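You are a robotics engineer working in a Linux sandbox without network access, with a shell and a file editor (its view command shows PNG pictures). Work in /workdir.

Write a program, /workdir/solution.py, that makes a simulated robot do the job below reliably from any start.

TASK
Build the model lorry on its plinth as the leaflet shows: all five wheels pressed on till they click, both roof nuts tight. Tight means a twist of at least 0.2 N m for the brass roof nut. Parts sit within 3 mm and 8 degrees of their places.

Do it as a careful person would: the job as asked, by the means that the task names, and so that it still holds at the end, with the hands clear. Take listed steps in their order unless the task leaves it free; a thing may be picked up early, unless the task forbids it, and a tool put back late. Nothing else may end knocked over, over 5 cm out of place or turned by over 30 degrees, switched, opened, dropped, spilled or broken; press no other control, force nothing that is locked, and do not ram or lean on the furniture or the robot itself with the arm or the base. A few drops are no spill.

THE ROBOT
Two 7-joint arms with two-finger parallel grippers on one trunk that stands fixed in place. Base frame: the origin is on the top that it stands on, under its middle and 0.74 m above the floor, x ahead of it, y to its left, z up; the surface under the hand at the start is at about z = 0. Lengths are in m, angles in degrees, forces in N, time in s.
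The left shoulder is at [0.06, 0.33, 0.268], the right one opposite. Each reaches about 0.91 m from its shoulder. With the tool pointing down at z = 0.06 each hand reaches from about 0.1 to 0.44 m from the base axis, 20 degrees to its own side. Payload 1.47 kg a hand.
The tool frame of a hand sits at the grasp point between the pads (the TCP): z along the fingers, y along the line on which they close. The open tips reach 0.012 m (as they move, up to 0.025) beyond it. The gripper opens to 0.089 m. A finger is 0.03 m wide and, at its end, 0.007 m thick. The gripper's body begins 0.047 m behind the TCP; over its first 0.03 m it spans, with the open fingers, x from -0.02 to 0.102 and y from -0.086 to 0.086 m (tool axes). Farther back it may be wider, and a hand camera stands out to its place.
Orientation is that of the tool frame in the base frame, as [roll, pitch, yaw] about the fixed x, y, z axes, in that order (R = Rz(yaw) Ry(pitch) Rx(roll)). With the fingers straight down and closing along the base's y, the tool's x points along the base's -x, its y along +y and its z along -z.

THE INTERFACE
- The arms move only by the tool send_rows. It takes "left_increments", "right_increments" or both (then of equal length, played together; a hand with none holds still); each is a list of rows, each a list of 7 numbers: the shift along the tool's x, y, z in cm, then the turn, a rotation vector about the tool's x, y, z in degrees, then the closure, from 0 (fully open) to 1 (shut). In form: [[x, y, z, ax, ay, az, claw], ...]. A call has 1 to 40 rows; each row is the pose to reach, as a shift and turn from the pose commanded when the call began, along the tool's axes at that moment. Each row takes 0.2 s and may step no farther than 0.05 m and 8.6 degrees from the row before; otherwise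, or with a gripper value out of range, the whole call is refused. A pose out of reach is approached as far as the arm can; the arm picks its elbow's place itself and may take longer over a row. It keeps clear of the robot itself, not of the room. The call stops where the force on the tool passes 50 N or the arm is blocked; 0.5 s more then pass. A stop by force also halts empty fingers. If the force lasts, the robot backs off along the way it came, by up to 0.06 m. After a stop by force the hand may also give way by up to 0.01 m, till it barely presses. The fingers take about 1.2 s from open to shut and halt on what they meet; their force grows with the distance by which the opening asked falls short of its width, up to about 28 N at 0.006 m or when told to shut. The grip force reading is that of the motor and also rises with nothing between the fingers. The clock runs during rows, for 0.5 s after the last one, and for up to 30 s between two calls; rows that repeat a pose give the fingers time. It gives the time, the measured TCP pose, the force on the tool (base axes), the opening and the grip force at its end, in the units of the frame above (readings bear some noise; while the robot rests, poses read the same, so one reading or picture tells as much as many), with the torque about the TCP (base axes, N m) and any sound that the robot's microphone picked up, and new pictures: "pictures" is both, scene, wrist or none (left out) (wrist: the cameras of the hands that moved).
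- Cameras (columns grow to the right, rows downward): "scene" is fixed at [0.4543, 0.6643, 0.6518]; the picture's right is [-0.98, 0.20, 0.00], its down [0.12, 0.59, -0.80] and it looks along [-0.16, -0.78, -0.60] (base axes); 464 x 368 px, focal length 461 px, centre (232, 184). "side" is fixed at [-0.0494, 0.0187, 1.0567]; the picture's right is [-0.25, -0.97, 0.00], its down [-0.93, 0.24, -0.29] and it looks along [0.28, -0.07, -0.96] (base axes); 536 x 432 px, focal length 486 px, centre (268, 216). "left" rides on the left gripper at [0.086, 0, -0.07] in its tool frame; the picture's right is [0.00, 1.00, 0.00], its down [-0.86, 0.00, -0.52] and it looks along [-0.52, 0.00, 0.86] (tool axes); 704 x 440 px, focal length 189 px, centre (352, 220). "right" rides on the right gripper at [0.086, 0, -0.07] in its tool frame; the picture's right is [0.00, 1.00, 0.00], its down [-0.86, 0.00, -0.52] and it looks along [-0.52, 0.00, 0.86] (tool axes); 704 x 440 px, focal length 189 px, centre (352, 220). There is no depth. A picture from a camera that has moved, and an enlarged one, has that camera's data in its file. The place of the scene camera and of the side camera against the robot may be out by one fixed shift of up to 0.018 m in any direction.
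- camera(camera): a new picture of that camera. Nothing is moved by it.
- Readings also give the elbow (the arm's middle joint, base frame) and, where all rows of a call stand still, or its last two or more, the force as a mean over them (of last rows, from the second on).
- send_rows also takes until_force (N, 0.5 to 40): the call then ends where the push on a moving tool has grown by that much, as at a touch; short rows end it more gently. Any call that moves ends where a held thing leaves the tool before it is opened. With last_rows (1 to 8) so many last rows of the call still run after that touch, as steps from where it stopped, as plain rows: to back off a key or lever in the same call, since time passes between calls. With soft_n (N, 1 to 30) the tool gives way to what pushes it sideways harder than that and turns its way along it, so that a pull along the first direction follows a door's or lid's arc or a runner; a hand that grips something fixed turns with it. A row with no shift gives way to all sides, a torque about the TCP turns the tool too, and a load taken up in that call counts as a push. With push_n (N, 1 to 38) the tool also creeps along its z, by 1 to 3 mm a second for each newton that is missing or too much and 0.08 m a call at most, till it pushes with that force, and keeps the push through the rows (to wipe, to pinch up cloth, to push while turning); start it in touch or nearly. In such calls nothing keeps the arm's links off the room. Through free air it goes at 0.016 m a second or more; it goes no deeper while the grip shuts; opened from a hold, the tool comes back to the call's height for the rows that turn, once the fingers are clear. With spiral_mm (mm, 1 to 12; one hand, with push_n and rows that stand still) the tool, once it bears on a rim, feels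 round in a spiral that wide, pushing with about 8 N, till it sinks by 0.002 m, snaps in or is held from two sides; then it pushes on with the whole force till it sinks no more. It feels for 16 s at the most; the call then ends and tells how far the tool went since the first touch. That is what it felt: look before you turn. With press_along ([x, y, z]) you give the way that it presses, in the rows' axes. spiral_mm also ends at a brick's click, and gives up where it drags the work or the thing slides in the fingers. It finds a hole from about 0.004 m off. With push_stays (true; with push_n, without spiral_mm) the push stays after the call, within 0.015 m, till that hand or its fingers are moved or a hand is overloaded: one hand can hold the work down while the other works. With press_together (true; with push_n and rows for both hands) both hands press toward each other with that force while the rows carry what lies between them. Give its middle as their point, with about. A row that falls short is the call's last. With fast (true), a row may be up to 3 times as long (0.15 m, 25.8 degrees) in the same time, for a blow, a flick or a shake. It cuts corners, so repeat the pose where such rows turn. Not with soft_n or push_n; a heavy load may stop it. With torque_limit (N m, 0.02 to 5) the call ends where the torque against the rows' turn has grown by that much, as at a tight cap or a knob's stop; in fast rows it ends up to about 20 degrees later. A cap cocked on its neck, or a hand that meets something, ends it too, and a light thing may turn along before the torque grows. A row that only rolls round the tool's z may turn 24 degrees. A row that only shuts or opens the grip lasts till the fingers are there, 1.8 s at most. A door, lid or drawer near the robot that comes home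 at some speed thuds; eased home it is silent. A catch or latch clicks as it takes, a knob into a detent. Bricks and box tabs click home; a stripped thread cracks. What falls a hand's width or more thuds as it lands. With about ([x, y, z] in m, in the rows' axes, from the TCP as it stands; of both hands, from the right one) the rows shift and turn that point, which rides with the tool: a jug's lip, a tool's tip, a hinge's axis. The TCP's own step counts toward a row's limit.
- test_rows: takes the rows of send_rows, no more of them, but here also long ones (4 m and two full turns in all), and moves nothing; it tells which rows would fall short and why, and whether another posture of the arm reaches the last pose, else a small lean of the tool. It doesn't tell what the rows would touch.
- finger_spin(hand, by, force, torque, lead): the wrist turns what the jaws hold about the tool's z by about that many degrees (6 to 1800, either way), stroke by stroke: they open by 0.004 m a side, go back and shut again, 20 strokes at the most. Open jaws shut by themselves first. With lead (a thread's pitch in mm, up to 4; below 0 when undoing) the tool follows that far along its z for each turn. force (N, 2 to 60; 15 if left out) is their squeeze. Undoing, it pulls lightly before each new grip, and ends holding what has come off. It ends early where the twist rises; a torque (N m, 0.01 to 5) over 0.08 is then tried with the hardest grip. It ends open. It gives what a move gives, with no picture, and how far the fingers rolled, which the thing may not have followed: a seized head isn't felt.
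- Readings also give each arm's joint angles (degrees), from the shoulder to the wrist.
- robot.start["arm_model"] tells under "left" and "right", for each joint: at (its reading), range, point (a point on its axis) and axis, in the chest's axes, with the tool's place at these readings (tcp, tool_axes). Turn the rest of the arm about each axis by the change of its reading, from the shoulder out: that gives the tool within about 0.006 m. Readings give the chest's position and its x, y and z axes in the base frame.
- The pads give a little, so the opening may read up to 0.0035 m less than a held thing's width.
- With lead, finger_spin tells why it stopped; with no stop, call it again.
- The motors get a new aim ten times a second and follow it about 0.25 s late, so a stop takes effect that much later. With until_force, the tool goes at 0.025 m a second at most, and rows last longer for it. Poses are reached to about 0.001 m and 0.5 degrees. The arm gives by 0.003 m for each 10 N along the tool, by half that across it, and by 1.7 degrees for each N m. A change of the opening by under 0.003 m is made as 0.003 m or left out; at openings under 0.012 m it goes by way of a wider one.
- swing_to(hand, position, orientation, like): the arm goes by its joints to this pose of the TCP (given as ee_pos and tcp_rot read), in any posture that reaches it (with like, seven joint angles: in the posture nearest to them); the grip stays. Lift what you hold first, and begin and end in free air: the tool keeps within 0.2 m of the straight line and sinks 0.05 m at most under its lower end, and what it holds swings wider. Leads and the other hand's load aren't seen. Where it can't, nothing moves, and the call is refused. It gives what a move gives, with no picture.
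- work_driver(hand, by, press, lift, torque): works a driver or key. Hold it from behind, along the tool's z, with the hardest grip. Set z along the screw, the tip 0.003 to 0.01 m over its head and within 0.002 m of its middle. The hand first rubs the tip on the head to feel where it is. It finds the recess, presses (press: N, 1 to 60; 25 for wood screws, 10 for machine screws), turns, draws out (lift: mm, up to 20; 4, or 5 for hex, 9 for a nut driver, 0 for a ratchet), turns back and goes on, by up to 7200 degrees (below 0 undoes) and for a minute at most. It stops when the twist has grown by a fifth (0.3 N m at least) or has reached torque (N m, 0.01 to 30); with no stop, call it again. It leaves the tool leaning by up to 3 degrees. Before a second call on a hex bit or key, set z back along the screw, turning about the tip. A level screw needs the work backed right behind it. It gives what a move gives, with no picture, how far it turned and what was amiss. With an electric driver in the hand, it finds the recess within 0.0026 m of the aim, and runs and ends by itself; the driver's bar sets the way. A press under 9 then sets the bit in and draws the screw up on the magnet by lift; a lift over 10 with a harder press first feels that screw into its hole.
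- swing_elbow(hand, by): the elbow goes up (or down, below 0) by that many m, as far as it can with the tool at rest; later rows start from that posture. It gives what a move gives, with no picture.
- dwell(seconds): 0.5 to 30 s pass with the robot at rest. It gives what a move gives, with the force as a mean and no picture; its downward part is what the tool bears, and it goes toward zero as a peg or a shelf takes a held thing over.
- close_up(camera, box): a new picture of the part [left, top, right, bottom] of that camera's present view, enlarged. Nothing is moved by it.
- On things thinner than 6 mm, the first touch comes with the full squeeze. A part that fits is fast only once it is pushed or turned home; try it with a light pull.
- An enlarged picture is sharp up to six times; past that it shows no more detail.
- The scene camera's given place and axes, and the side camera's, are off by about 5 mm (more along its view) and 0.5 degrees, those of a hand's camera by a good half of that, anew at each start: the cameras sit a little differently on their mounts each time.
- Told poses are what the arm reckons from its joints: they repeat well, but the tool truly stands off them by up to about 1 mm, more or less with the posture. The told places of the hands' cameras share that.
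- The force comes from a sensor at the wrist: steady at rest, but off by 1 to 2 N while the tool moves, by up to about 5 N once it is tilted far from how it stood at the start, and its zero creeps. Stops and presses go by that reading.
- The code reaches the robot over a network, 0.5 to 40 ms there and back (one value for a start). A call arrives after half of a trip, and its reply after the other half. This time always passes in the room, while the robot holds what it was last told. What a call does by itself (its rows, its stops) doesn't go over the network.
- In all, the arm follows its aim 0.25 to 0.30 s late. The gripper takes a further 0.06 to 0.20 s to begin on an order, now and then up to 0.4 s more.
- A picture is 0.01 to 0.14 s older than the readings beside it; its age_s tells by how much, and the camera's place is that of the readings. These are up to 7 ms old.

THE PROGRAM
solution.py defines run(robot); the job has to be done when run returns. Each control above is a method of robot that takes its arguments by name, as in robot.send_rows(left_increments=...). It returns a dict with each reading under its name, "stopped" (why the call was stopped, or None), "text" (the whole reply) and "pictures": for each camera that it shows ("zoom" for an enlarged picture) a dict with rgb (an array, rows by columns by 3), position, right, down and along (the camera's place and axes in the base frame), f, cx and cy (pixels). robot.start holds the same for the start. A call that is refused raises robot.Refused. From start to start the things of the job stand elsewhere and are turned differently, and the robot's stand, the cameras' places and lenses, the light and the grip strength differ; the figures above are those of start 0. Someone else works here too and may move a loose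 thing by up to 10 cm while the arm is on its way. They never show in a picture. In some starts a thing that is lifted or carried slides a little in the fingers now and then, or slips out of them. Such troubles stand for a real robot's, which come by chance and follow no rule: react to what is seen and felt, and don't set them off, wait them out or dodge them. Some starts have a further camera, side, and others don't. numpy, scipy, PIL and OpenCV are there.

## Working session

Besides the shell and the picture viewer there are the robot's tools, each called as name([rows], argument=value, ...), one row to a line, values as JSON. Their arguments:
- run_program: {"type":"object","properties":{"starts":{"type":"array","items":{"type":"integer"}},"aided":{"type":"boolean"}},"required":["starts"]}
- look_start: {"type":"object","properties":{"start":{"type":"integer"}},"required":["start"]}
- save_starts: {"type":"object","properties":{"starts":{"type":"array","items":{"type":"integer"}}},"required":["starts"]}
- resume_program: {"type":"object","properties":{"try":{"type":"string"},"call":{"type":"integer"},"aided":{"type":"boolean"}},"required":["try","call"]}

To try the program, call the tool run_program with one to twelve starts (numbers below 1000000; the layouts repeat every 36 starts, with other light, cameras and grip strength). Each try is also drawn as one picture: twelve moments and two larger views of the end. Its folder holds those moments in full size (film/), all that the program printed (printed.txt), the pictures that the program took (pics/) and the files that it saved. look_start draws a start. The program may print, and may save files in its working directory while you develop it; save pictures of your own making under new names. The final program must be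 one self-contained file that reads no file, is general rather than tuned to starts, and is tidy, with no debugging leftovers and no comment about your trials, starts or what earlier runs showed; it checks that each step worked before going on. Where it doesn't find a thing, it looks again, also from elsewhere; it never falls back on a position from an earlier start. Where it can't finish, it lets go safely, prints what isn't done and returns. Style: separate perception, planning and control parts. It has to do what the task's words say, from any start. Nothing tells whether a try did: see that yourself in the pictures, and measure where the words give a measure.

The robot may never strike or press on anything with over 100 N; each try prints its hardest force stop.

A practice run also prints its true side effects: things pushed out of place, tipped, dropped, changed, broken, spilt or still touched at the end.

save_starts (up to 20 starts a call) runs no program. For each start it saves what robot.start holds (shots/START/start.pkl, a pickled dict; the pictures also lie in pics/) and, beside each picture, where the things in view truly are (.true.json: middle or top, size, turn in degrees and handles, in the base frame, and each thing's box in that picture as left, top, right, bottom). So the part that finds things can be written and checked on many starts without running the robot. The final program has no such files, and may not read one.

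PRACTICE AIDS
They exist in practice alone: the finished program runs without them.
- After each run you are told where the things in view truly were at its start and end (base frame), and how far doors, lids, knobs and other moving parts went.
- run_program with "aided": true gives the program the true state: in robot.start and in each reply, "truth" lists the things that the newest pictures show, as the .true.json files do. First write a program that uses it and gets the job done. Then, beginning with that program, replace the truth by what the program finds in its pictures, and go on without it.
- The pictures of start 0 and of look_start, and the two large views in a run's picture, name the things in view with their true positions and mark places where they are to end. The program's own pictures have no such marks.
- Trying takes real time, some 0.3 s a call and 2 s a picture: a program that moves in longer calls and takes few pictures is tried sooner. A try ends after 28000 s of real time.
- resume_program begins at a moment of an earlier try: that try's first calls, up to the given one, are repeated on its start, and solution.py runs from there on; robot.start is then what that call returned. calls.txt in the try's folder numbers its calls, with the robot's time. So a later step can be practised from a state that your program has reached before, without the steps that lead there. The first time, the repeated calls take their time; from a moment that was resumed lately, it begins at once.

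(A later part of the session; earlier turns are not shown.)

```bash
cd /workdir && ls && wc -l src/*.py && cat mk.sh
```

```text
dev_tools.py
ed.py
exp
lab.py
log.txt
mk.sh
mont.py
off.py
old_solution.py
pics
runs
shots
solution.py
src
src_old
start0
v
   299 src/a_geometry.py
   139 src/b1_shapes.py
    53 src/b2_robot.py
   246 src/b3_kit.py
   209 src/c1_edges.py
    57 src/c2_search.py
    56 src/c3_room.py
   150 src/c4_bench.py
    96 src/d1_kinematics.py
   185 src/d2_reach.py
   273 src/d3_planner.py
   201 src/e1_arm.py
    82 src/f1_scout.py
   252 src/f2_fitter.py
   111 src/f3_builder.py
  2409 total
#!/bin/bash
# build: src/*.py in order; with an argument, that experiment file is appended (it may redefine run)
cd /workdir; (cat src/*.py; [ -n "$1" ] && cat exp/dev.py $@) > solution.py; python -c "import solution"
```

```bash
cd /workdir && cat src/b3_kit.py
```

```text
# ======================================================================================
# The parts and the leaflet's steps
# ======================================================================================

@dataclass(eq=False)
class Grasp:
    """The tool's pose in a part's frame, the width that the fingers close on, and how poor a hold that gives.

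    Grasps of one family come from the same direction.
    """
    tool: np.ndarray
    width: float
    flaw: float = 0.0
    family: tuple = ()


@dataclass(eq=False)
class Pinch:
    """A box in a part (mm) on whose faces the fingers can close along an axis, and what speaks against doing so."""
    closing: np.ndarray
    xs: tuple
    ys: tuple
    zs: tuple
    flaw: float = 0.0

    LEANS = np.arange(-45, 46, 15) * DEG
    RISES = np.array([-11, -8, -5, 1.6, 2.6, 4.5, 7.5, 11, 15, 20, 26]) * MM

    def bearings(self):
        """Each way of coming at the box: the side that is taken for its bottom, and the tool's axes."""
        across = np.roll(self.closing, 1), np.roll(self.closing, 2)
        for side, sign, lean, flip in itertools.product(across, (-1, 1), self.LEANS, (-1, 1)):
            fingers = turn(self.closing, lean) @ (sign * side)
            yield sign * side, np.transpose([np.cross(flip * self.closing, fingers), flip * self.closing, fingers])

    def grasps(self, down, axes, shape):
        """The grasps of one bearing, with the pads' leading corners at several heights and places along the box."""
        low, high = np.transpose([self.xs, self.ys, self.zs]) * MM
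        width, middle, along = (high - low) @ self.closing, (low + high) / 2, np.cross(self.closing, down)
        half = (high - low) / 2 * (1 - self.closing)
        face = middle + np.array(list(itertools.product(*(np.linspace(-size, size, int(size / MM) + 1) for size in half))))
        corner = axes @ [PAD * np.sign(np.round(axes[:, 0] @ down, 6)), 0, tip_reach(width)]
        slides = np.arange(-26, 27) * 2.5 * MM
        underneath = (shape.corners @ down).max() - middle @ down - half @ np.abs(down)
        for rise in self.RISES[self.RISES + underneath > 1.5 * MM]:
            places = middle + (half @ np.abs(down) - rise) * down - corner + slides[:, None] * along
            x, _, z = np.moveaxis((face - places[:, None]) @ axes - tip_reach(width) * Z, -1, 0)
            inset = np.minimum(PAD - np.abs(x), np.minimum(-z, PAD_LENGTH + z))
            shares = (inset > 0) / np.maximum((inset > 0).sum(1, keepdims=True), 1)
            patch = shares @ face
            size = np.sqrt(np.abs(shares @ (face**2).sum(1) - (patch**2).sum(1)))
            lever = np.linalg.norm((patch - shape.balance) * (1 - self.closing), axis=1)
            flaws = (0.6 * np.exp(-np.maximum(inset.max(1), 0) / (4 * MM)) + 0.5 * np.exp(-size / (3 * MM))
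                     + 8 * lever + 0.5 * np.abs(slides) + self.flaw)
            for index in range(flaws.argmin() % 3, len(slides), 3):
                if inset[index].max() > 0.8 * MM:
                    yield Grasp(pose(places[index], axes), width, flaws[index], (self, *axes.round(3).ravel()))


@dataclass(eq=False)
class Kind:
    """A sort of thing.

    turns counts the turns about its z that leave it as it was, and a reversible one may be turned over as well.
    brass is set for kinds that only their colour tells apart.
    """
    name: str
    shape: Shape
    turns: int = 1
    pinches: tuple = ()
    reversible: bool = False
    brass: bool | None = None

    @cached_property
    def twins(self):
        return np.array([pose(rotation=turn(Z, 2 * np.pi * index / self.turns) @ turn(X, over * np.pi))
                         for over in range(1 + self.reversible) for index in range(self.turns)])

    def unlike(self, directions, others, angle):
        """Whether no twin turns some directions into any of the others."""
        turned = self.twins[:, :3, :3] @ directions
        return all(np.abs(turned - other).max((1, 2)).min() > angle for other in others)

    @cached_property
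    def rests(self):
        """The ways in which it can lie on the table, the right way up first."""
        downs = []
        for down in self.shape.footings:
            if self.unlike(down[:, None], downs, 12 * DEG):
                downs.append(down[:, None])
        turns = [upending(down.ravel()) for down in downs]
        return [pose(-(self.shape.corners @ axes[2]).min() * Z, axes) for axes in turns]

    def levelled(self, where):
        """A pose put flat on the table, if it is all but that."""
        for rest, twin in itertools.product(self.rests, self.twins):
            if np.linalg.norm((rest @ twin)[2, :3] - where[2, :3]) < 3 * DEG:
                return slid(rest @ twin, where)
        return where

    @cached_property
    def grasps(self):
        found = []
        for pinch in self.pinches:
            bearings = []
            for down, axes in pinch.bearings():
                if self.unlike(np.c_[down, axes], bearings, DEG):
                    bearings.append(np.c_[down, axes])
                    found += pinch.grasps(down, axes, self.shape)
        return found


CHASSIS = Kind("chassis", draw_chassis(), 1, (Pinch(Y, (-60, 60), (-31.75, 31.75), (-17, 0)),))
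WHEEL_RACK = Kind("wheel rack", draw_rack(66, 40, 12), 2)
BOARD_RACK = Kind("board rack", draw_rack(46, 49.7, 16))
WHEEL = Kind("wheel", draw_wheel(), 24, reversible=True, pinches=(
    Pinch(X, (-21.65, 21.65), (0, 0), (-6, 6)), Pinch(Z, (-13, 13), (-13, 13), (-6.5, 6.5), 0.9)))
CLOCKWORK = Kind("clockwork unit", draw_clockwork(), 2, (
    Pinch(Y, (-16, 16), (-16.9, 16.9), (0, 24)), Pinch(X, (-16.9, 16.9), (-16, 16), (0, 24), 0.2)))
RADIATOR = Kind("radiator", draw_radiator(), 2, (
    Pinch(Y, (-4.6, 4.6), (-22, 22), (0, 37)), Pinch(X, (-5.45, 5.45), (-21, 21), (0, 37), 0.2)))
BONNET = Kind("bonnet", draw_bonnet(), 2, (
    Pinch(Y, (-19.5, 19.5), (-20, 20), (0, 31)), Pinch(X, (-19.5, 19.5), (-20, 20), (29.5, 31), 0.3)))
STEERING_WHEEL = Kind("steering wheel", draw_steering_wheel(), 24, brass=False, pinches=(
    Pinch(X, (-13, 13), (0, 0), (0, 9)), Pinch(Z, (-8, 8), (-8, 8), (0, 9), 0.3)))
SEAT = Kind("seat", draw_seat(), 1, (
    Pinch(Y, (-11, 11), (-19, 19), (0, 15)), Pinch(Y, (6, 11), (-19, 19), (0, 39)),
    Pinch(X, (5.1, 12), (-18, 18), (17, 39), 0.3), Pinch(X, (-12, 12), (-18, 18), (0, 15), 0.3),
    Pinch(Z, (-11, 3), (-18, 18), (0, 16), 0.3)))
BED = Kind("load bed", draw_bed(), 1, (
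    Pinch(Y, (-50, 50), (-28.45, 28.45), (0, 11.9)), Pinch(X, (-50.1, -48.5), (-25, 25), (13, 50), 0.5),
    Pinch(Z, (-44, 50), (-28, 28), (0, 11.9), 0.3)))
TAILBOARD = Kind("tailboard", draw_board(4), 2, (
    Pinch(Y, (-12.7, 12.7), (-3.3, 3.3), (0, 23.6)), Pinch(X, (-25.4, 25.4), (-0.75, 0.75), (0, 25), 0.5)))
SIDEBOARD = Kind("sideboard", draw_board(6), 2, (
    Pinch(Y, (-21, 21), (-0.75, 0.75), (0, 25)), Pinch(X, (-38.1, 38.1), (-0.75, 0.75), (0, 25), 0.5)))
ROOF = Kind("roof", draw_roof(), 2, (
    Pinch(Y, (-38, 38), (-28, 28), (0, 10)), Pinch(X, (-38.1, 38.1), (-28, 28), (8.5, 10), 0.3)))
NUT = Kind("nut", draw_nut(), 24, brass=True, pinches=(
    Pinch(X, (-12.1, 12.1), (0, 0), (3, 13)), Pinch(Z, (-4, 4), (-4, 4), (0, 13), 0.3)))
KIT = (CHASSIS, WHEEL_RACK, BOARD_RACK, CLOCKWORK, RADIATOR, BONNET, STEERING_WHEEL, SEAT, BED, ROOF, NUT, NUT)


@dataclass(eq=False)
class Place:
    """Where a kind of part goes on the kind that bears it, or on the table.

    It goes in along a way; it meets its pins at entry, and is let go while still short of home (mm).
    """
    kind: Kind
    bearer: Kind | None
    spot: tuple
    entry: float = 10.0
    axes: np.ndarray = field(default_factory=lambda: np.eye(3))
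    way: np.ndarray = field(default_factory=lambda: Z)
    short: float = 0.0

    def pose(self, out=0.0):
        return pose(np.multiply(self.spot, MM) + out * self.way, self.axes)

    @property
    def threaded(self):
        return self.kind is NUT and self.bearer is CHASSIS


ON_EDGE = turn(X, 90 * DEG)
CROSSWISE = turn(Z, 90 * DEG)
SLOTS = (
    *(Place(WHEEL, WHEEL_RACK, (x, y, 25.5), 9, ON_EDGE) for x in (-38, 38) for y in (-23, 23)),
    *(Place(SIDEBOARD, BOARD_RACK, (0, y, 16)) for y in (-36, 0)),
    Place(TAILBOARD, BOARD_RACK, (0, 36, 16)),
)
LEAFLET = (
    *(Place(WHEEL, CHASSIS, (x, side * 41.4, AXLE_LEVEL), 14, ON_EDGE, side * Y, 5.5) for x in AXLES for side in (-1, 1)),
    Place(CLOCKWORK, CHASSIS, (-83, 0, 0)),
    Place(RADIATOR, CHASSIS, (-109.5, 0, 0)),
    Place(BONNET, CHASSIS, (-83, 0, 0), 40),
    Place(STEERING_WHEEL, CHASSIS, (-44, 0, 32), 9, short=1.5),
    Place(SEAT, CHASSIS, (-8.1, 0, 0)),
    Place(BED, CHASSIS, (63.5, 0, 0)),
    Place(TAILBOARD, BED, (44, 0, 11.9), axes=CROSSWISE),
    *(Place(SIDEBOARD, BED, (-6, side * 23, 11.9)) for side in (-1, 1)),
    Place(ROOF, CHASSIS, (-27, 0, 58), 11, CROSSWISE),
    *(Place(NUT, CHASSIS, (x, y, 68), 9, short=6) for x, y in PILLARS),
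)


class Thing:
    """One thing of the kit.

    Its mounting is its pose on what bears it, or in the base frame; None while it is lost.
    Its haunts are mountings and bearers at which it is worth looking for it then.
    """

    def __init__(self, kind):
        self.kind = kind
        self.mounting = None
        self.bearer = None
        self.load = []
        self.last_seen = None
        self.haunts = []

    def put(self, mounting, bearer=None):
        if self.bearer:
            self.bearer.load.remove(self)
        if bearer:
            bearer.load.append(self)
        self.mounting, self.bearer = mounting, bearer

    def hand_to(self, bearer):
        """Let another thing, or the table, bear it where it is."""
        self.put(inverse(bearer.pose) @ self.pose if bearer else self.pose, bearer)

    def lose(self):
        self.last_seen = self.pose
        self.put(None)

    def mark(self):
        self.haunts = [(self.mounting, self.bearer)]

    @property
    def root(self):
        return self.bearer.root if self.bearer else self

    @property
    def family(self):
        return [self] + [member for thing in self.load for member in thing.family]

    @property
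    def pose(self):
        return self.bearer.pose @ self.mounting if self.bearer else self.mounting

    @pose.setter
    def pose(self, where):
        self.mounting = inverse(self.bearer.pose) @ where if self.bearer else where

    @property
    def middle(self):
        return carry(self.pose, self.kind.shape.middle)

    @property
    def whole(self):
        """Its shape with all that it bears."""
        return Group([(self.kind.shape, np.eye(4))] + [(thing.whole, thing.mounting) for thing in self.load])
```

```bash
cd /workdir && cat src/a_geometry.py src/b1_shapes.py src/b2_robot.py
```

```text
"""Builds the model lorry shown on the leaflet with a two-armed robot.

The file is laid out as: geometry, the kit, perception, planning, control and the job itself.
Lengths are in metres and angles in radians, except in the kit's drawings, which are in millimetres.
"""
import heapq
import itertools
from collections import Counter
from dataclasses import dataclass, field
from functools import cached_property, lru_cache

import cv2
import numpy as np
from scipy import ndimage
from scipy.spatial import ConvexHull
from scipy.spatial.transform import Rotation

# ======================================================================================
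# Geometry
# ======================================================================================

MM = 1e-3
DEG = np.pi / 180
X, Y, Z = np.eye(3)


def pose(position=(0, 0, 0), rotation=np.eye(3)):
    matrix = np.eye(4)
    matrix[:3, :3] = rotation
    matrix[:3, 3] = position
    return matrix


def turn(axis, angle):
    return Rotation.from_rotvec(np.multiply(axis, angle)).as_matrix()


def upending(down):
    """The least rotation that makes a direction point down."""
    return Rotation.align_vectors([-Z], [down])[0].as_matrix()


def straighten(matrix):
    """The rotation nearest to a matrix of rounded figures."""
    left, _, right = np.linalg.svd(matrix)
    return left @ right


def from_twist(twist):
    """The pose for a shift and a rotation vector."""
    return pose(twist[:3], Rotation.from_rotvec(twist[3:]).as_matrix())


def to_twist(matrix):
    return np.r_[matrix[:3, 3], Rotation.from_matrix(matrix[:3, :3]).as_rotvec()]


def inverse(matrix):
    return pose(-matrix[:3, :3].T @ matrix[:3, 3], matrix[:3, :3].T)


def carry(matrix, points):
    """Points of a frame, told in the frame in which that one has the given pose."""
    return np.asarray(points, float) @ matrix[:3, :3].T + matrix[:3, 3]


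def shifted(matrix, offset):
    return pose(matrix[:3, 3] + offset, matrix[:3, :3])


def raised(matrix, level):
    """A pose lifted to a level, unless it is higher."""
    return shifted(matrix, max(level - matrix[2, 3], 0) * Z)


def unit(vectors):
    return vectors / np.maximum(np.linalg.norm(vectors, axis=-1, keepdims=True), 1e-12)


def cuboid(middle, half_size):
    return np.add(middle, np.multiply(list(itertools.product((-1, 1), repeat=3)), half_size))


def gap(first, second):
    """Distance and angle between two poses."""
    twist = to_twist(inverse(first) @ second)
    return np.linalg.norm(twist[:3]), np.linalg.norm(twist[3:])


def heading(matrix):
    return np.arctan2(matrix[1, 0], matrix[0, 0])


def slid(matrix, toward):
    """A pose slid and turned on the level, and no more, to be like another."""
    return pose(np.r_[toward[:2, 3], matrix[2, 3]], turn(Z, heading(toward @ inverse(matrix))) @ matrix[:3, :3])


def wrap(angle):
    return (angle + np.pi) % (2 * np.pi) - np.pi


def hand_down(yaw, lean=0.0):
    """Tool axes with the fingers down and the camera toward yaw; lean swings the fingers away from it."""
    return turn(Z, yaw) @ np.diag([1.0, -1.0, -1.0]) @ turn(Y, -lean)


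def _box_distance(excess):
    return (np.linalg.norm(np.maximum(excess, 0), axis=1) + np.minimum(excess.max(1), 0)).min(initial=np.inf)


class Shape:
    """A rigid thing as the edges that a camera sees on it and the solids that hide them.

    It is drawn in millimetres from boxes and rods along the axes of its own frame.
    """

    def __init__(self, spacing=1.5):
        self.spacing = spacing * MM
        self.points = np.zeros((0, 3))
        self.tangents = np.zeros((0, 3))
        self.boxes = []
        self.rods = []

    def _edge(self, points, tangents):
        self.points = np.vstack([self.points, points])
        self.tangents = np.vstack([self.tangents, np.broadcast_to(tangents, points.shape)])

    def _fractions(self, length):
        count = max(2, int(length / self.spacing))
        return (np.arange(count)[:, None] + 0.5) / count

    def line(self, start, end, trim=0.0):
        start, end = np.multiply(start, MM), np.multiply(end, MM)
        along = unit(end - start)
        start, end = start + trim * MM * along, end - trim * MM * along
        self._edge(start + self._fractions(np.linalg.norm(end - start)) * (end - start), along)

    def ring(self, centre, radius, axis=2):
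        count = max(10, int(2 * np.pi * radius * MM / self.spacing))
        angle = (np.arange(count)[:, None] + 0.5) * 2 * np.pi / count
        u, v = np.eye(3)[(axis + 1) % 3], np.eye(3)[(axis + 2) % 3]
        self._edge((centre + radius * (np.cos(angle) * u + np.sin(angle) * v)) * MM,
                   np.cos(angle) * v - np.sin(angle) * u)

    def solid(self, xs, ys, zs):
        self.boxes.append(np.sort([xs, ys, zs]).T * MM)

    def box(self, xs, ys, zs, bevel=0.0, trim=1.0):
        self.solid(xs, ys, zs)
        spans = np.sort([xs, ys, zs]).astype(float)
        for axis, i, j in itertools.product(range(3), (0, 1), (0, 1)):
            u, v = (axis + 1) % 3, (axis + 2) % 3
            if np.ptp(spans[axis]) < 2 * trim + 1:
                continue
            for cut_u, cut_v in {(bevel, 0.0), (0.0, bevel)}:
                ends = np.zeros((2, 3))
                ends[:, axis] = spans[axis]
                ends[:, u] = spans[u, i] + cut_u * (1 - 2 * i)
                ends[:, v] = spans[v, j] + cut_v * (1 - 2 * j)
                self.line(*ends, trim)

    def rod(self, centre, radius, span, axis=2, rims=(True, True)):
        """A cylinder about the line through centre along an axis, between two coordinates on it."""
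        self.rods.append((np.multiply(centre, MM), radius * MM, np.sort(span) * MM, axis))
        for level, drawn in zip(span, rims):
            if drawn:
                self.ring(np.where(np.arange(3) == axis, level, centre), radius, axis)

    @cached_property
    def hulls(self):
        """The corners of each solid, a rod taken as a prism."""
        hulls = [np.array(list(itertools.product(*box.T))) for box in self.boxes]
        angle = (np.arange(16)[:, None] + 0.5) * np.pi / 8
        for centre, radius, span, axis in self.rods:
            u, v, along = np.roll(np.eye(3), -axis - 1, 0)
            rim = centre * (1 - along) + radius * (np.cos(angle) * u + np.sin(angle) * v) / np.cos(np.pi / 16)
            hulls.append(np.vstack([rim + level * along for level in span]))
        return hulls

    @cached_property
    def corners(self):
        return np.vstack(self.hulls)

    @cached_property
    def middle(self):
        return (self.corners.min(0) + self.corners.max(0)) / 2

    @cached_property
    def radius(self):
        return np.linalg.norm(self.corners - self.middle, axis=1).max()

    @cached_property
    def balance(self):
        """About where its weight bears."""
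        volumes = [ConvexHull(hull).volume for hull in self.hulls]
        return np.average([hull.mean(0) for hull in self.hulls], 0, volumes)

    @cached_property
    def footings(self):
        """The directions, in its own frame, that point down while it lies steady on a table."""
        found = []
        normals = np.unique(ConvexHull(self.corners).equations[:, :3].round(6), axis=0)
        for down in sorted(normals, key=lambda normal: (normal[2] > -0.999, -np.abs(normal).max())):
            flat = (self.corners - self.balance) @ upending(down).T
            sole = flat[flat[:, 2] < flat[:, 2].min() + 0.01 * MM, :2]
            if ConvexHull(sole, qhull_options="QJ").equations[:, 2].max() < 0.15 * flat[:, 2].min():
                found.append(down)
        return found

    @cached_property
    def surface(self):
        """Points spread over the solids' surfaces."""
        def steps(low, high):
            return np.linspace(low, high, int((high - low) / (3.5 * MM)) + 2)

        points = []
        for low, high in self.boxes:
            lattice = np.array(list(itertools.product(*map(steps, low, high))))
            points.append(lattice[((lattice == low) | (lattice == high)).any(1)])
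        for centre, radius, span, axis in self.rods:
            u, v, along = np.roll(np.eye(3), -axis - 1, 0)
            angle = np.linspace(0, 2 * np.pi, 8 + int(radius / (0.7 * MM)), endpoint=False)[:, None]
            rim = np.cos(angle) * u + np.sin(angle) * v
            rings = [(radius, level) for level in steps(*span)] + list(itertools.product(steps(0, radius)[:-1], span))
            points += [centre * (1 - along) + size * rim + level * along for size, level in rings]
        return np.vstack(points)

    def distance(self, points):
        """How near the points come to the solids; below zero, how deep they go in."""
        nearest = np.inf
        for low, high in self.boxes:
            nearest = min(nearest, _box_distance(np.maximum(low - points, points - high)))
        for centre, radius, span, axis in self.rods:
            radial = np.linalg.norm(np.delete(points - centre, axis, 1), axis=1) - radius
            axial = np.maximum(span[0] - points[:, axis], points[:, axis] - span[1])
            nearest = min(nearest, _box_distance(np.c_[radial, axial]))
        return nearest

    def outline(self, eye):
        """All edge points and their tangents for an eye, the rods' flanks included."""
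        points, tangents = [self.points], [self.tangents]
        for centre, radius, span, axis in self.rods:
            along = np.eye(3)[axis]
            toward = (eye - centre) * (1 - along)
            distance = np.linalg.norm(toward)
            if distance < 1.5 * radius:
                continue
            toward, cos = toward / distance, radius / distance
            spine = centre * (1 - along) + (span[0] + self._fractions(np.ptp(span)) * np.ptp(span)) * along
            for side in (-1, 1):
                points.append(spine + radius * (cos * toward + side * np.sqrt(1 - cos**2) * np.cross(along, toward)))
                tangents.append(np.broadcast_to(along, spine.shape))
        return np.vstack(points), np.vstack(tangents)

    def hides(self, points, eye, skin=0.15 * MM):
        """Which points the solids, pared by a skin, hide from the eye."""
        rays = eye - points
        rays = np.where(np.abs(rays) < 1e-9, 1e-9, rays)
        hidden = np.zeros(len(points), bool)
        if self.boxes:
            low, high = np.transpose(self.boxes, (1, 2, 0))[..., None] - points.T[:, None]
            a, b = (low + skin) / rays.T[:, None], (high - skin) / rays.T[:, None]
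            enter, leave = np.minimum(a, b).max(0), np.maximum(a, b).min(0)
            hidden = ((leave > np.maximum(enter, 0)) & (enter < 1)).any(0)
        for centre, radius, span, axis in self.rods:
            across = [(axis + 1) % 3, (axis + 2) % 3]
            start, ray = (points - centre)[:, across], rays[:, across]
            square = (ray**2).sum(1)
            middle = -(start * ray).sum(1) / square
            spread = middle**2 - ((start**2).sum(1) - (radius - skin) ** 2) / square
            half = np.sqrt(np.maximum(spread, 0))
            a = (span[0] + skin - points[:, axis]) / rays[:, axis]
            b = (span[1] - skin - points[:, axis]) / rays[:, axis]
            enter = np.maximum(middle - half, np.minimum(a, b))
            leave = np.minimum(middle + half, np.maximum(a, b))
            hidden |= (leave > np.maximum(enter, 0)) & (enter < 1)
        return hidden


class Group(Shape):
    """Several shapes that stand at given poses, taken as one."""

    def __init__(self, members):
        super().__init__()
        self.members = members

    @cached_property
    def hulls(self):
        return [carry(where, hull) for shape, where in self.members for hull in shape.hulls]

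    def outline(self, eye):
        drawn = [(shape.outline(carry(inverse(where), eye)), where) for shape, where in self.members]
        return (np.vstack([carry(where, points) for (points, _), where in drawn]),
                np.vstack([tangents @ where[:3, :3].T for (_, tangents), where in drawn]))

    def hides(self, points, eye, skin=0.15 * MM):
        return np.any([shape.hides(carry(inverse(where), points), carry(inverse(where), eye), skin)
                       for shape, where in self.members], 0)


# ======================================================================================
# The kit
# ======================================================================================
# The chassis frame lies in the middle of the deck's top, x toward the tail.

PITCH = 12.7
DECK = 56 * MM
AXLES = (-82.9, 70.1)
AXLE_LEVEL = -11
DECK_PINS = ((-109.5, -12.7), (-109.5, 12.7), (-94, 0), (-72, 0), (-11, -11), (-11, 11), (45.5, 0), (81.5, 0))
PILLARS = ((-27, -26), (-27, 26))


def grid(count):
    return (np.arange(count) - (count - 1) / 2) * PITCH


def draw_chassis():
    shape = Shape(2.0)
    shape.box((-116, 116), (-31.75, 31.75), (-17, 0))
    shape.box((-128, 128), (-55, 55), (-56, -42.6), trim=4)
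    for x, y in itertools.product(grid(18), grid(5)):
        shape.ring((x, y, 0), 2.03)
    for x, y in DECK_PINS:
        shape.rod((x, y, 0), 2, (0, 10), rims=(False, False))
    shape.box((-61.35, -59.85), (-25.4, 25.4), (0, 27.7), trim=2)
    shape.rod((-44, 0, 0), 3.25, (0, 32))
    shape.rod((-44, 0, 0), 2, (32, 40), rims=(False, False))
    for x, y in PILLARS:
        shape.rod((x, y, 0), 4.45, (0, 66.3))
        shape.rod((x, y, 0), 2.9, (66.3, 76.5), rims=(False, False))
    for x, side in itertools.product(AXLES, (-1, 1)):
        shape.rod((x, 0, AXLE_LEVEL), 4.85, (side * 31.75, side * 34.7), axis=1)
        shape.rod((x, 0, AXLE_LEVEL), 2, (side * 34.7, side * 48.5), axis=1, rims=(False, False))
    return shape


def draw_wheel():
    shape = Shape(1.0)
    shape.rod((0, 0, 0), 21.6, (-4.7, 4.7))
    shape.rod((0, 0, 0), 19.6, (-6.5, 6.5))
    for side, radius in itertools.product((-1, 1), (15.55, 4.45, 2.75)):
        shape.ring((0, 0, side * 6.5), radius)
    return shape


def draw_clockwork():
    shape = Shape(1.0)
    shape.box((-16.9, 16.9), (-16.9, 16.9), (22.4, 24), trim=3)
    shape.box((-16.9, 16.9), (-16.9, 16.9), (0, 1.6), trim=3)
    shape.rod((0, 0, 0), 13, (1.6, 22.4), rims=(False, False))
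    shape.rod((0, 0, 0), 2.5, (24, 35.3))
    shape.ring((0, 0, 37), 1.2)
    for side in (-1, 1):
        shape.ring((side * 11, 0, 24), 2.5)
    return shape


def draw_radiator():
    shape = Shape(1.0)
    shape.box((-5.45, 5.45), (-22, 22), (0, 38), bevel=0.83, trim=1.5)
    shape.rod((0, 0, 0), 3.15, (38, 41.8))
    return shape


def draw_bonnet():
    shape = Shape(1.0)
    shape.box((-19.5, 19.5), (-20, 20), (29.5, 31))
    for side in (-1, 1):
        shape.box((-19.5, 19.5), (side * 18.5, side * 20), (0, 29.5))
    for x, y in itertools.product(grid(3), grid(3)):
        shape.ring((x, y, 31), 2.1 if x or y else 3.2)
    return shape


def draw_steering_wheel():
    shape = Shape(1.0)
    shape.rod((0, 0, 0), 13, (0, 9))
    for radius in (10.2, 6.45, 2.75):
        shape.ring((0, 0, 9), radius)
    return shape


def draw_seat():
    shape = Shape(1.0)
    shape.box((-12, 12), (-19, 19), (0, 16), bevel=1.28, trim=2)
    shape.box((5.1, 12), (-19, 19), (14, 40.3), bevel=1.28, trim=2)
    for side in (-1, 1):
        shape.ring((-2.9, side * 11, 16), 2.95)
    return shape


def draw_bed():
    shape = Shape(1.2)
    shape.box((-50.9, 50.9), (-28.45, 28.45), (0, 11.9))
    shape.box((-50.1, -48.5), (-25.3, 25.3), (11.9, 50), trim=2)
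    for side in (-1, 1):
        for x, y in ((side * 18, 0), (-31.4, side * 23), (19.4, side * 23), (44, side * 12.7)):
            shape.ring((x, y, 11.9), 2.6)
    return shape


def draw_board(columns):
    half = columns * PITCH / 2
    shape = Shape(1.0)
    shape.box((-half, half), (-0.75, 0.75), (0, 25.3), trim=2.5)
    for side in (-1, 1):
        shape.rod((side * (half - PITCH), 0, 0), 3.3, (0, 23.6))
        shape.rod((side * (half - PITCH), 0, 0), 2, (-10, 0), rims=(False, False))
        for x, z in itertools.product(grid(columns), 12.7 + grid(2)):
            shape.ring((x, side * 0.75, z), 2.1, axis=1)
    return shape


def draw_roof():
    shape = Shape(1.2)
    shape.box((-38.1, 38.1), (-28, 28), (8.5, 10))
    for side in (-1, 1):
        shape.box((-38.1, 38.1), (side * 26.5, side * 28), (0, 8.5))
        shape.ring((side * 26, 0, 10), 3.4)
    for x, y in itertools.product(grid(6), grid(4)):
        shape.ring((x, y, 10), 2.05)
    return shape


def draw_nut():
    shape = Shape(0.8)
    shape.rod((0, 0, 0), 12.1, (3, 13))
    shape.rod((0, 0, 0), 6, (0, 3), rims=(False, False))
    shape.ring((0, 0, 13), 3.25)
    return shape


def draw_rack(half_x, half_y, height):
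    shape = Shape(1.5)
    shape.box((-half_x, half_x), (-half_y, half_y), (0, height), trim=3)
    return shape


# ======================================================================================
# The robot's build
# ======================================================================================

FULL_OPENING = 88.7 * MM
PAD = 15 * MM
PAD_LENGTH = 38 * MM
FEET = np.array([(0, 0, 0), (0.06, 0.33, 0), (0.06, -0.33, 0)])
CAMERA = pose((0.086, 0, -0.07), turn(Y, -31.15 * DEG) @ turn(Z, 90 * DEG))

# Balls (x, y, z, radius) that cover the hand, in its own frame, and the pole between the arms.
HAND_BALLS = MM * np.array([
    (0, 0, 0, 30), (0, -38, -25, 22), (0, 38, -25, 22), (0, -58, -65, 22), (0, 58, -65, 22), (4, -22, -80, 38),
    (4, 22, -80, 38), (-35, 0, -100, 28), (0, 0, -125, 50), (0, 0, -180, 45), (0, 0, -240, 48), (88, 0, -80, 27)])
POLE_BALLS = MM * np.array([(0, 0, 0, 55), (0, 0, 55, 35), (-55, 0, 100, 45), (5, 0, 100, 45)]
                           + [(-0.235 * rise, 0, 100 + rise, 35) for rise in range(50, 900, 50)])


def tip_reach(opening):
    """How far the fingertips stand beyond the TCP: they swing on links."""
    return np.sqrt(0.055**2 - (opening / 2 - 0.0089) ** 2) - 0.030


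@lru_cache(maxsize=None)
def draw_hand(opening, with_camera=False):
    half, tip = opening / 2 / MM, tip_reach(opening) / MM
    shape = Shape()
    for side in (-1, 1):
        shape.solid((-15, 15), (side * half, side * (half + 7)), (tip - 38, tip))
        shape.solid((-8, 8), (side * half, side * (half + 14)), (tip - 40, tip - 8))
        shape.solid((-13.5, 13.5), (side * half, side * (half + 19)), (tip - 52, tip - 38))
        shape.solid((-9, 9), (0, side * (54 + 0.72 * half)), (-90, tip - 62))
        shape.solid((-9, 9), (side * half, side * (half + 40)), (tip - 66, tip - 46))
    shape.solid((-22, 30), (-52, 52), (-150, -47))
    shape.solid((-55, 38), (-38, 38), (-200, -78))
    if with_camera:
        shape.solid((68, 108), (-17, 17), (-100, -62))
    return shape


def draw_finger_edges(opening):
    """The edges of the fingers that the hand's own camera sees sharply."""
    half, tip = opening / 2 / MM, tip_reach(opening) / MM
    shape = Shape(0.5)
    for side in (-1, 1):
        shape.line((-10, side * half, tip - 1), (10, side * half, tip - 1))
        shape.line((-14.5, side * half, tip - 5), (-14.5, side * half, tip - 28))
        shape.line((16.15, side * (half + 6.83), tip - 2.5), (16.15, side * (half + 6.83), tip - 11))
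        shape.line((16.15, side * (half + 3), tip - 2.45), (16.15, side * (half + 6), tip - 2.45))
        shape.line((7.95, side * (half + 13.92), tip - 12), (7.95, side * (half + 13.92), tip - 22))
    return shape
```

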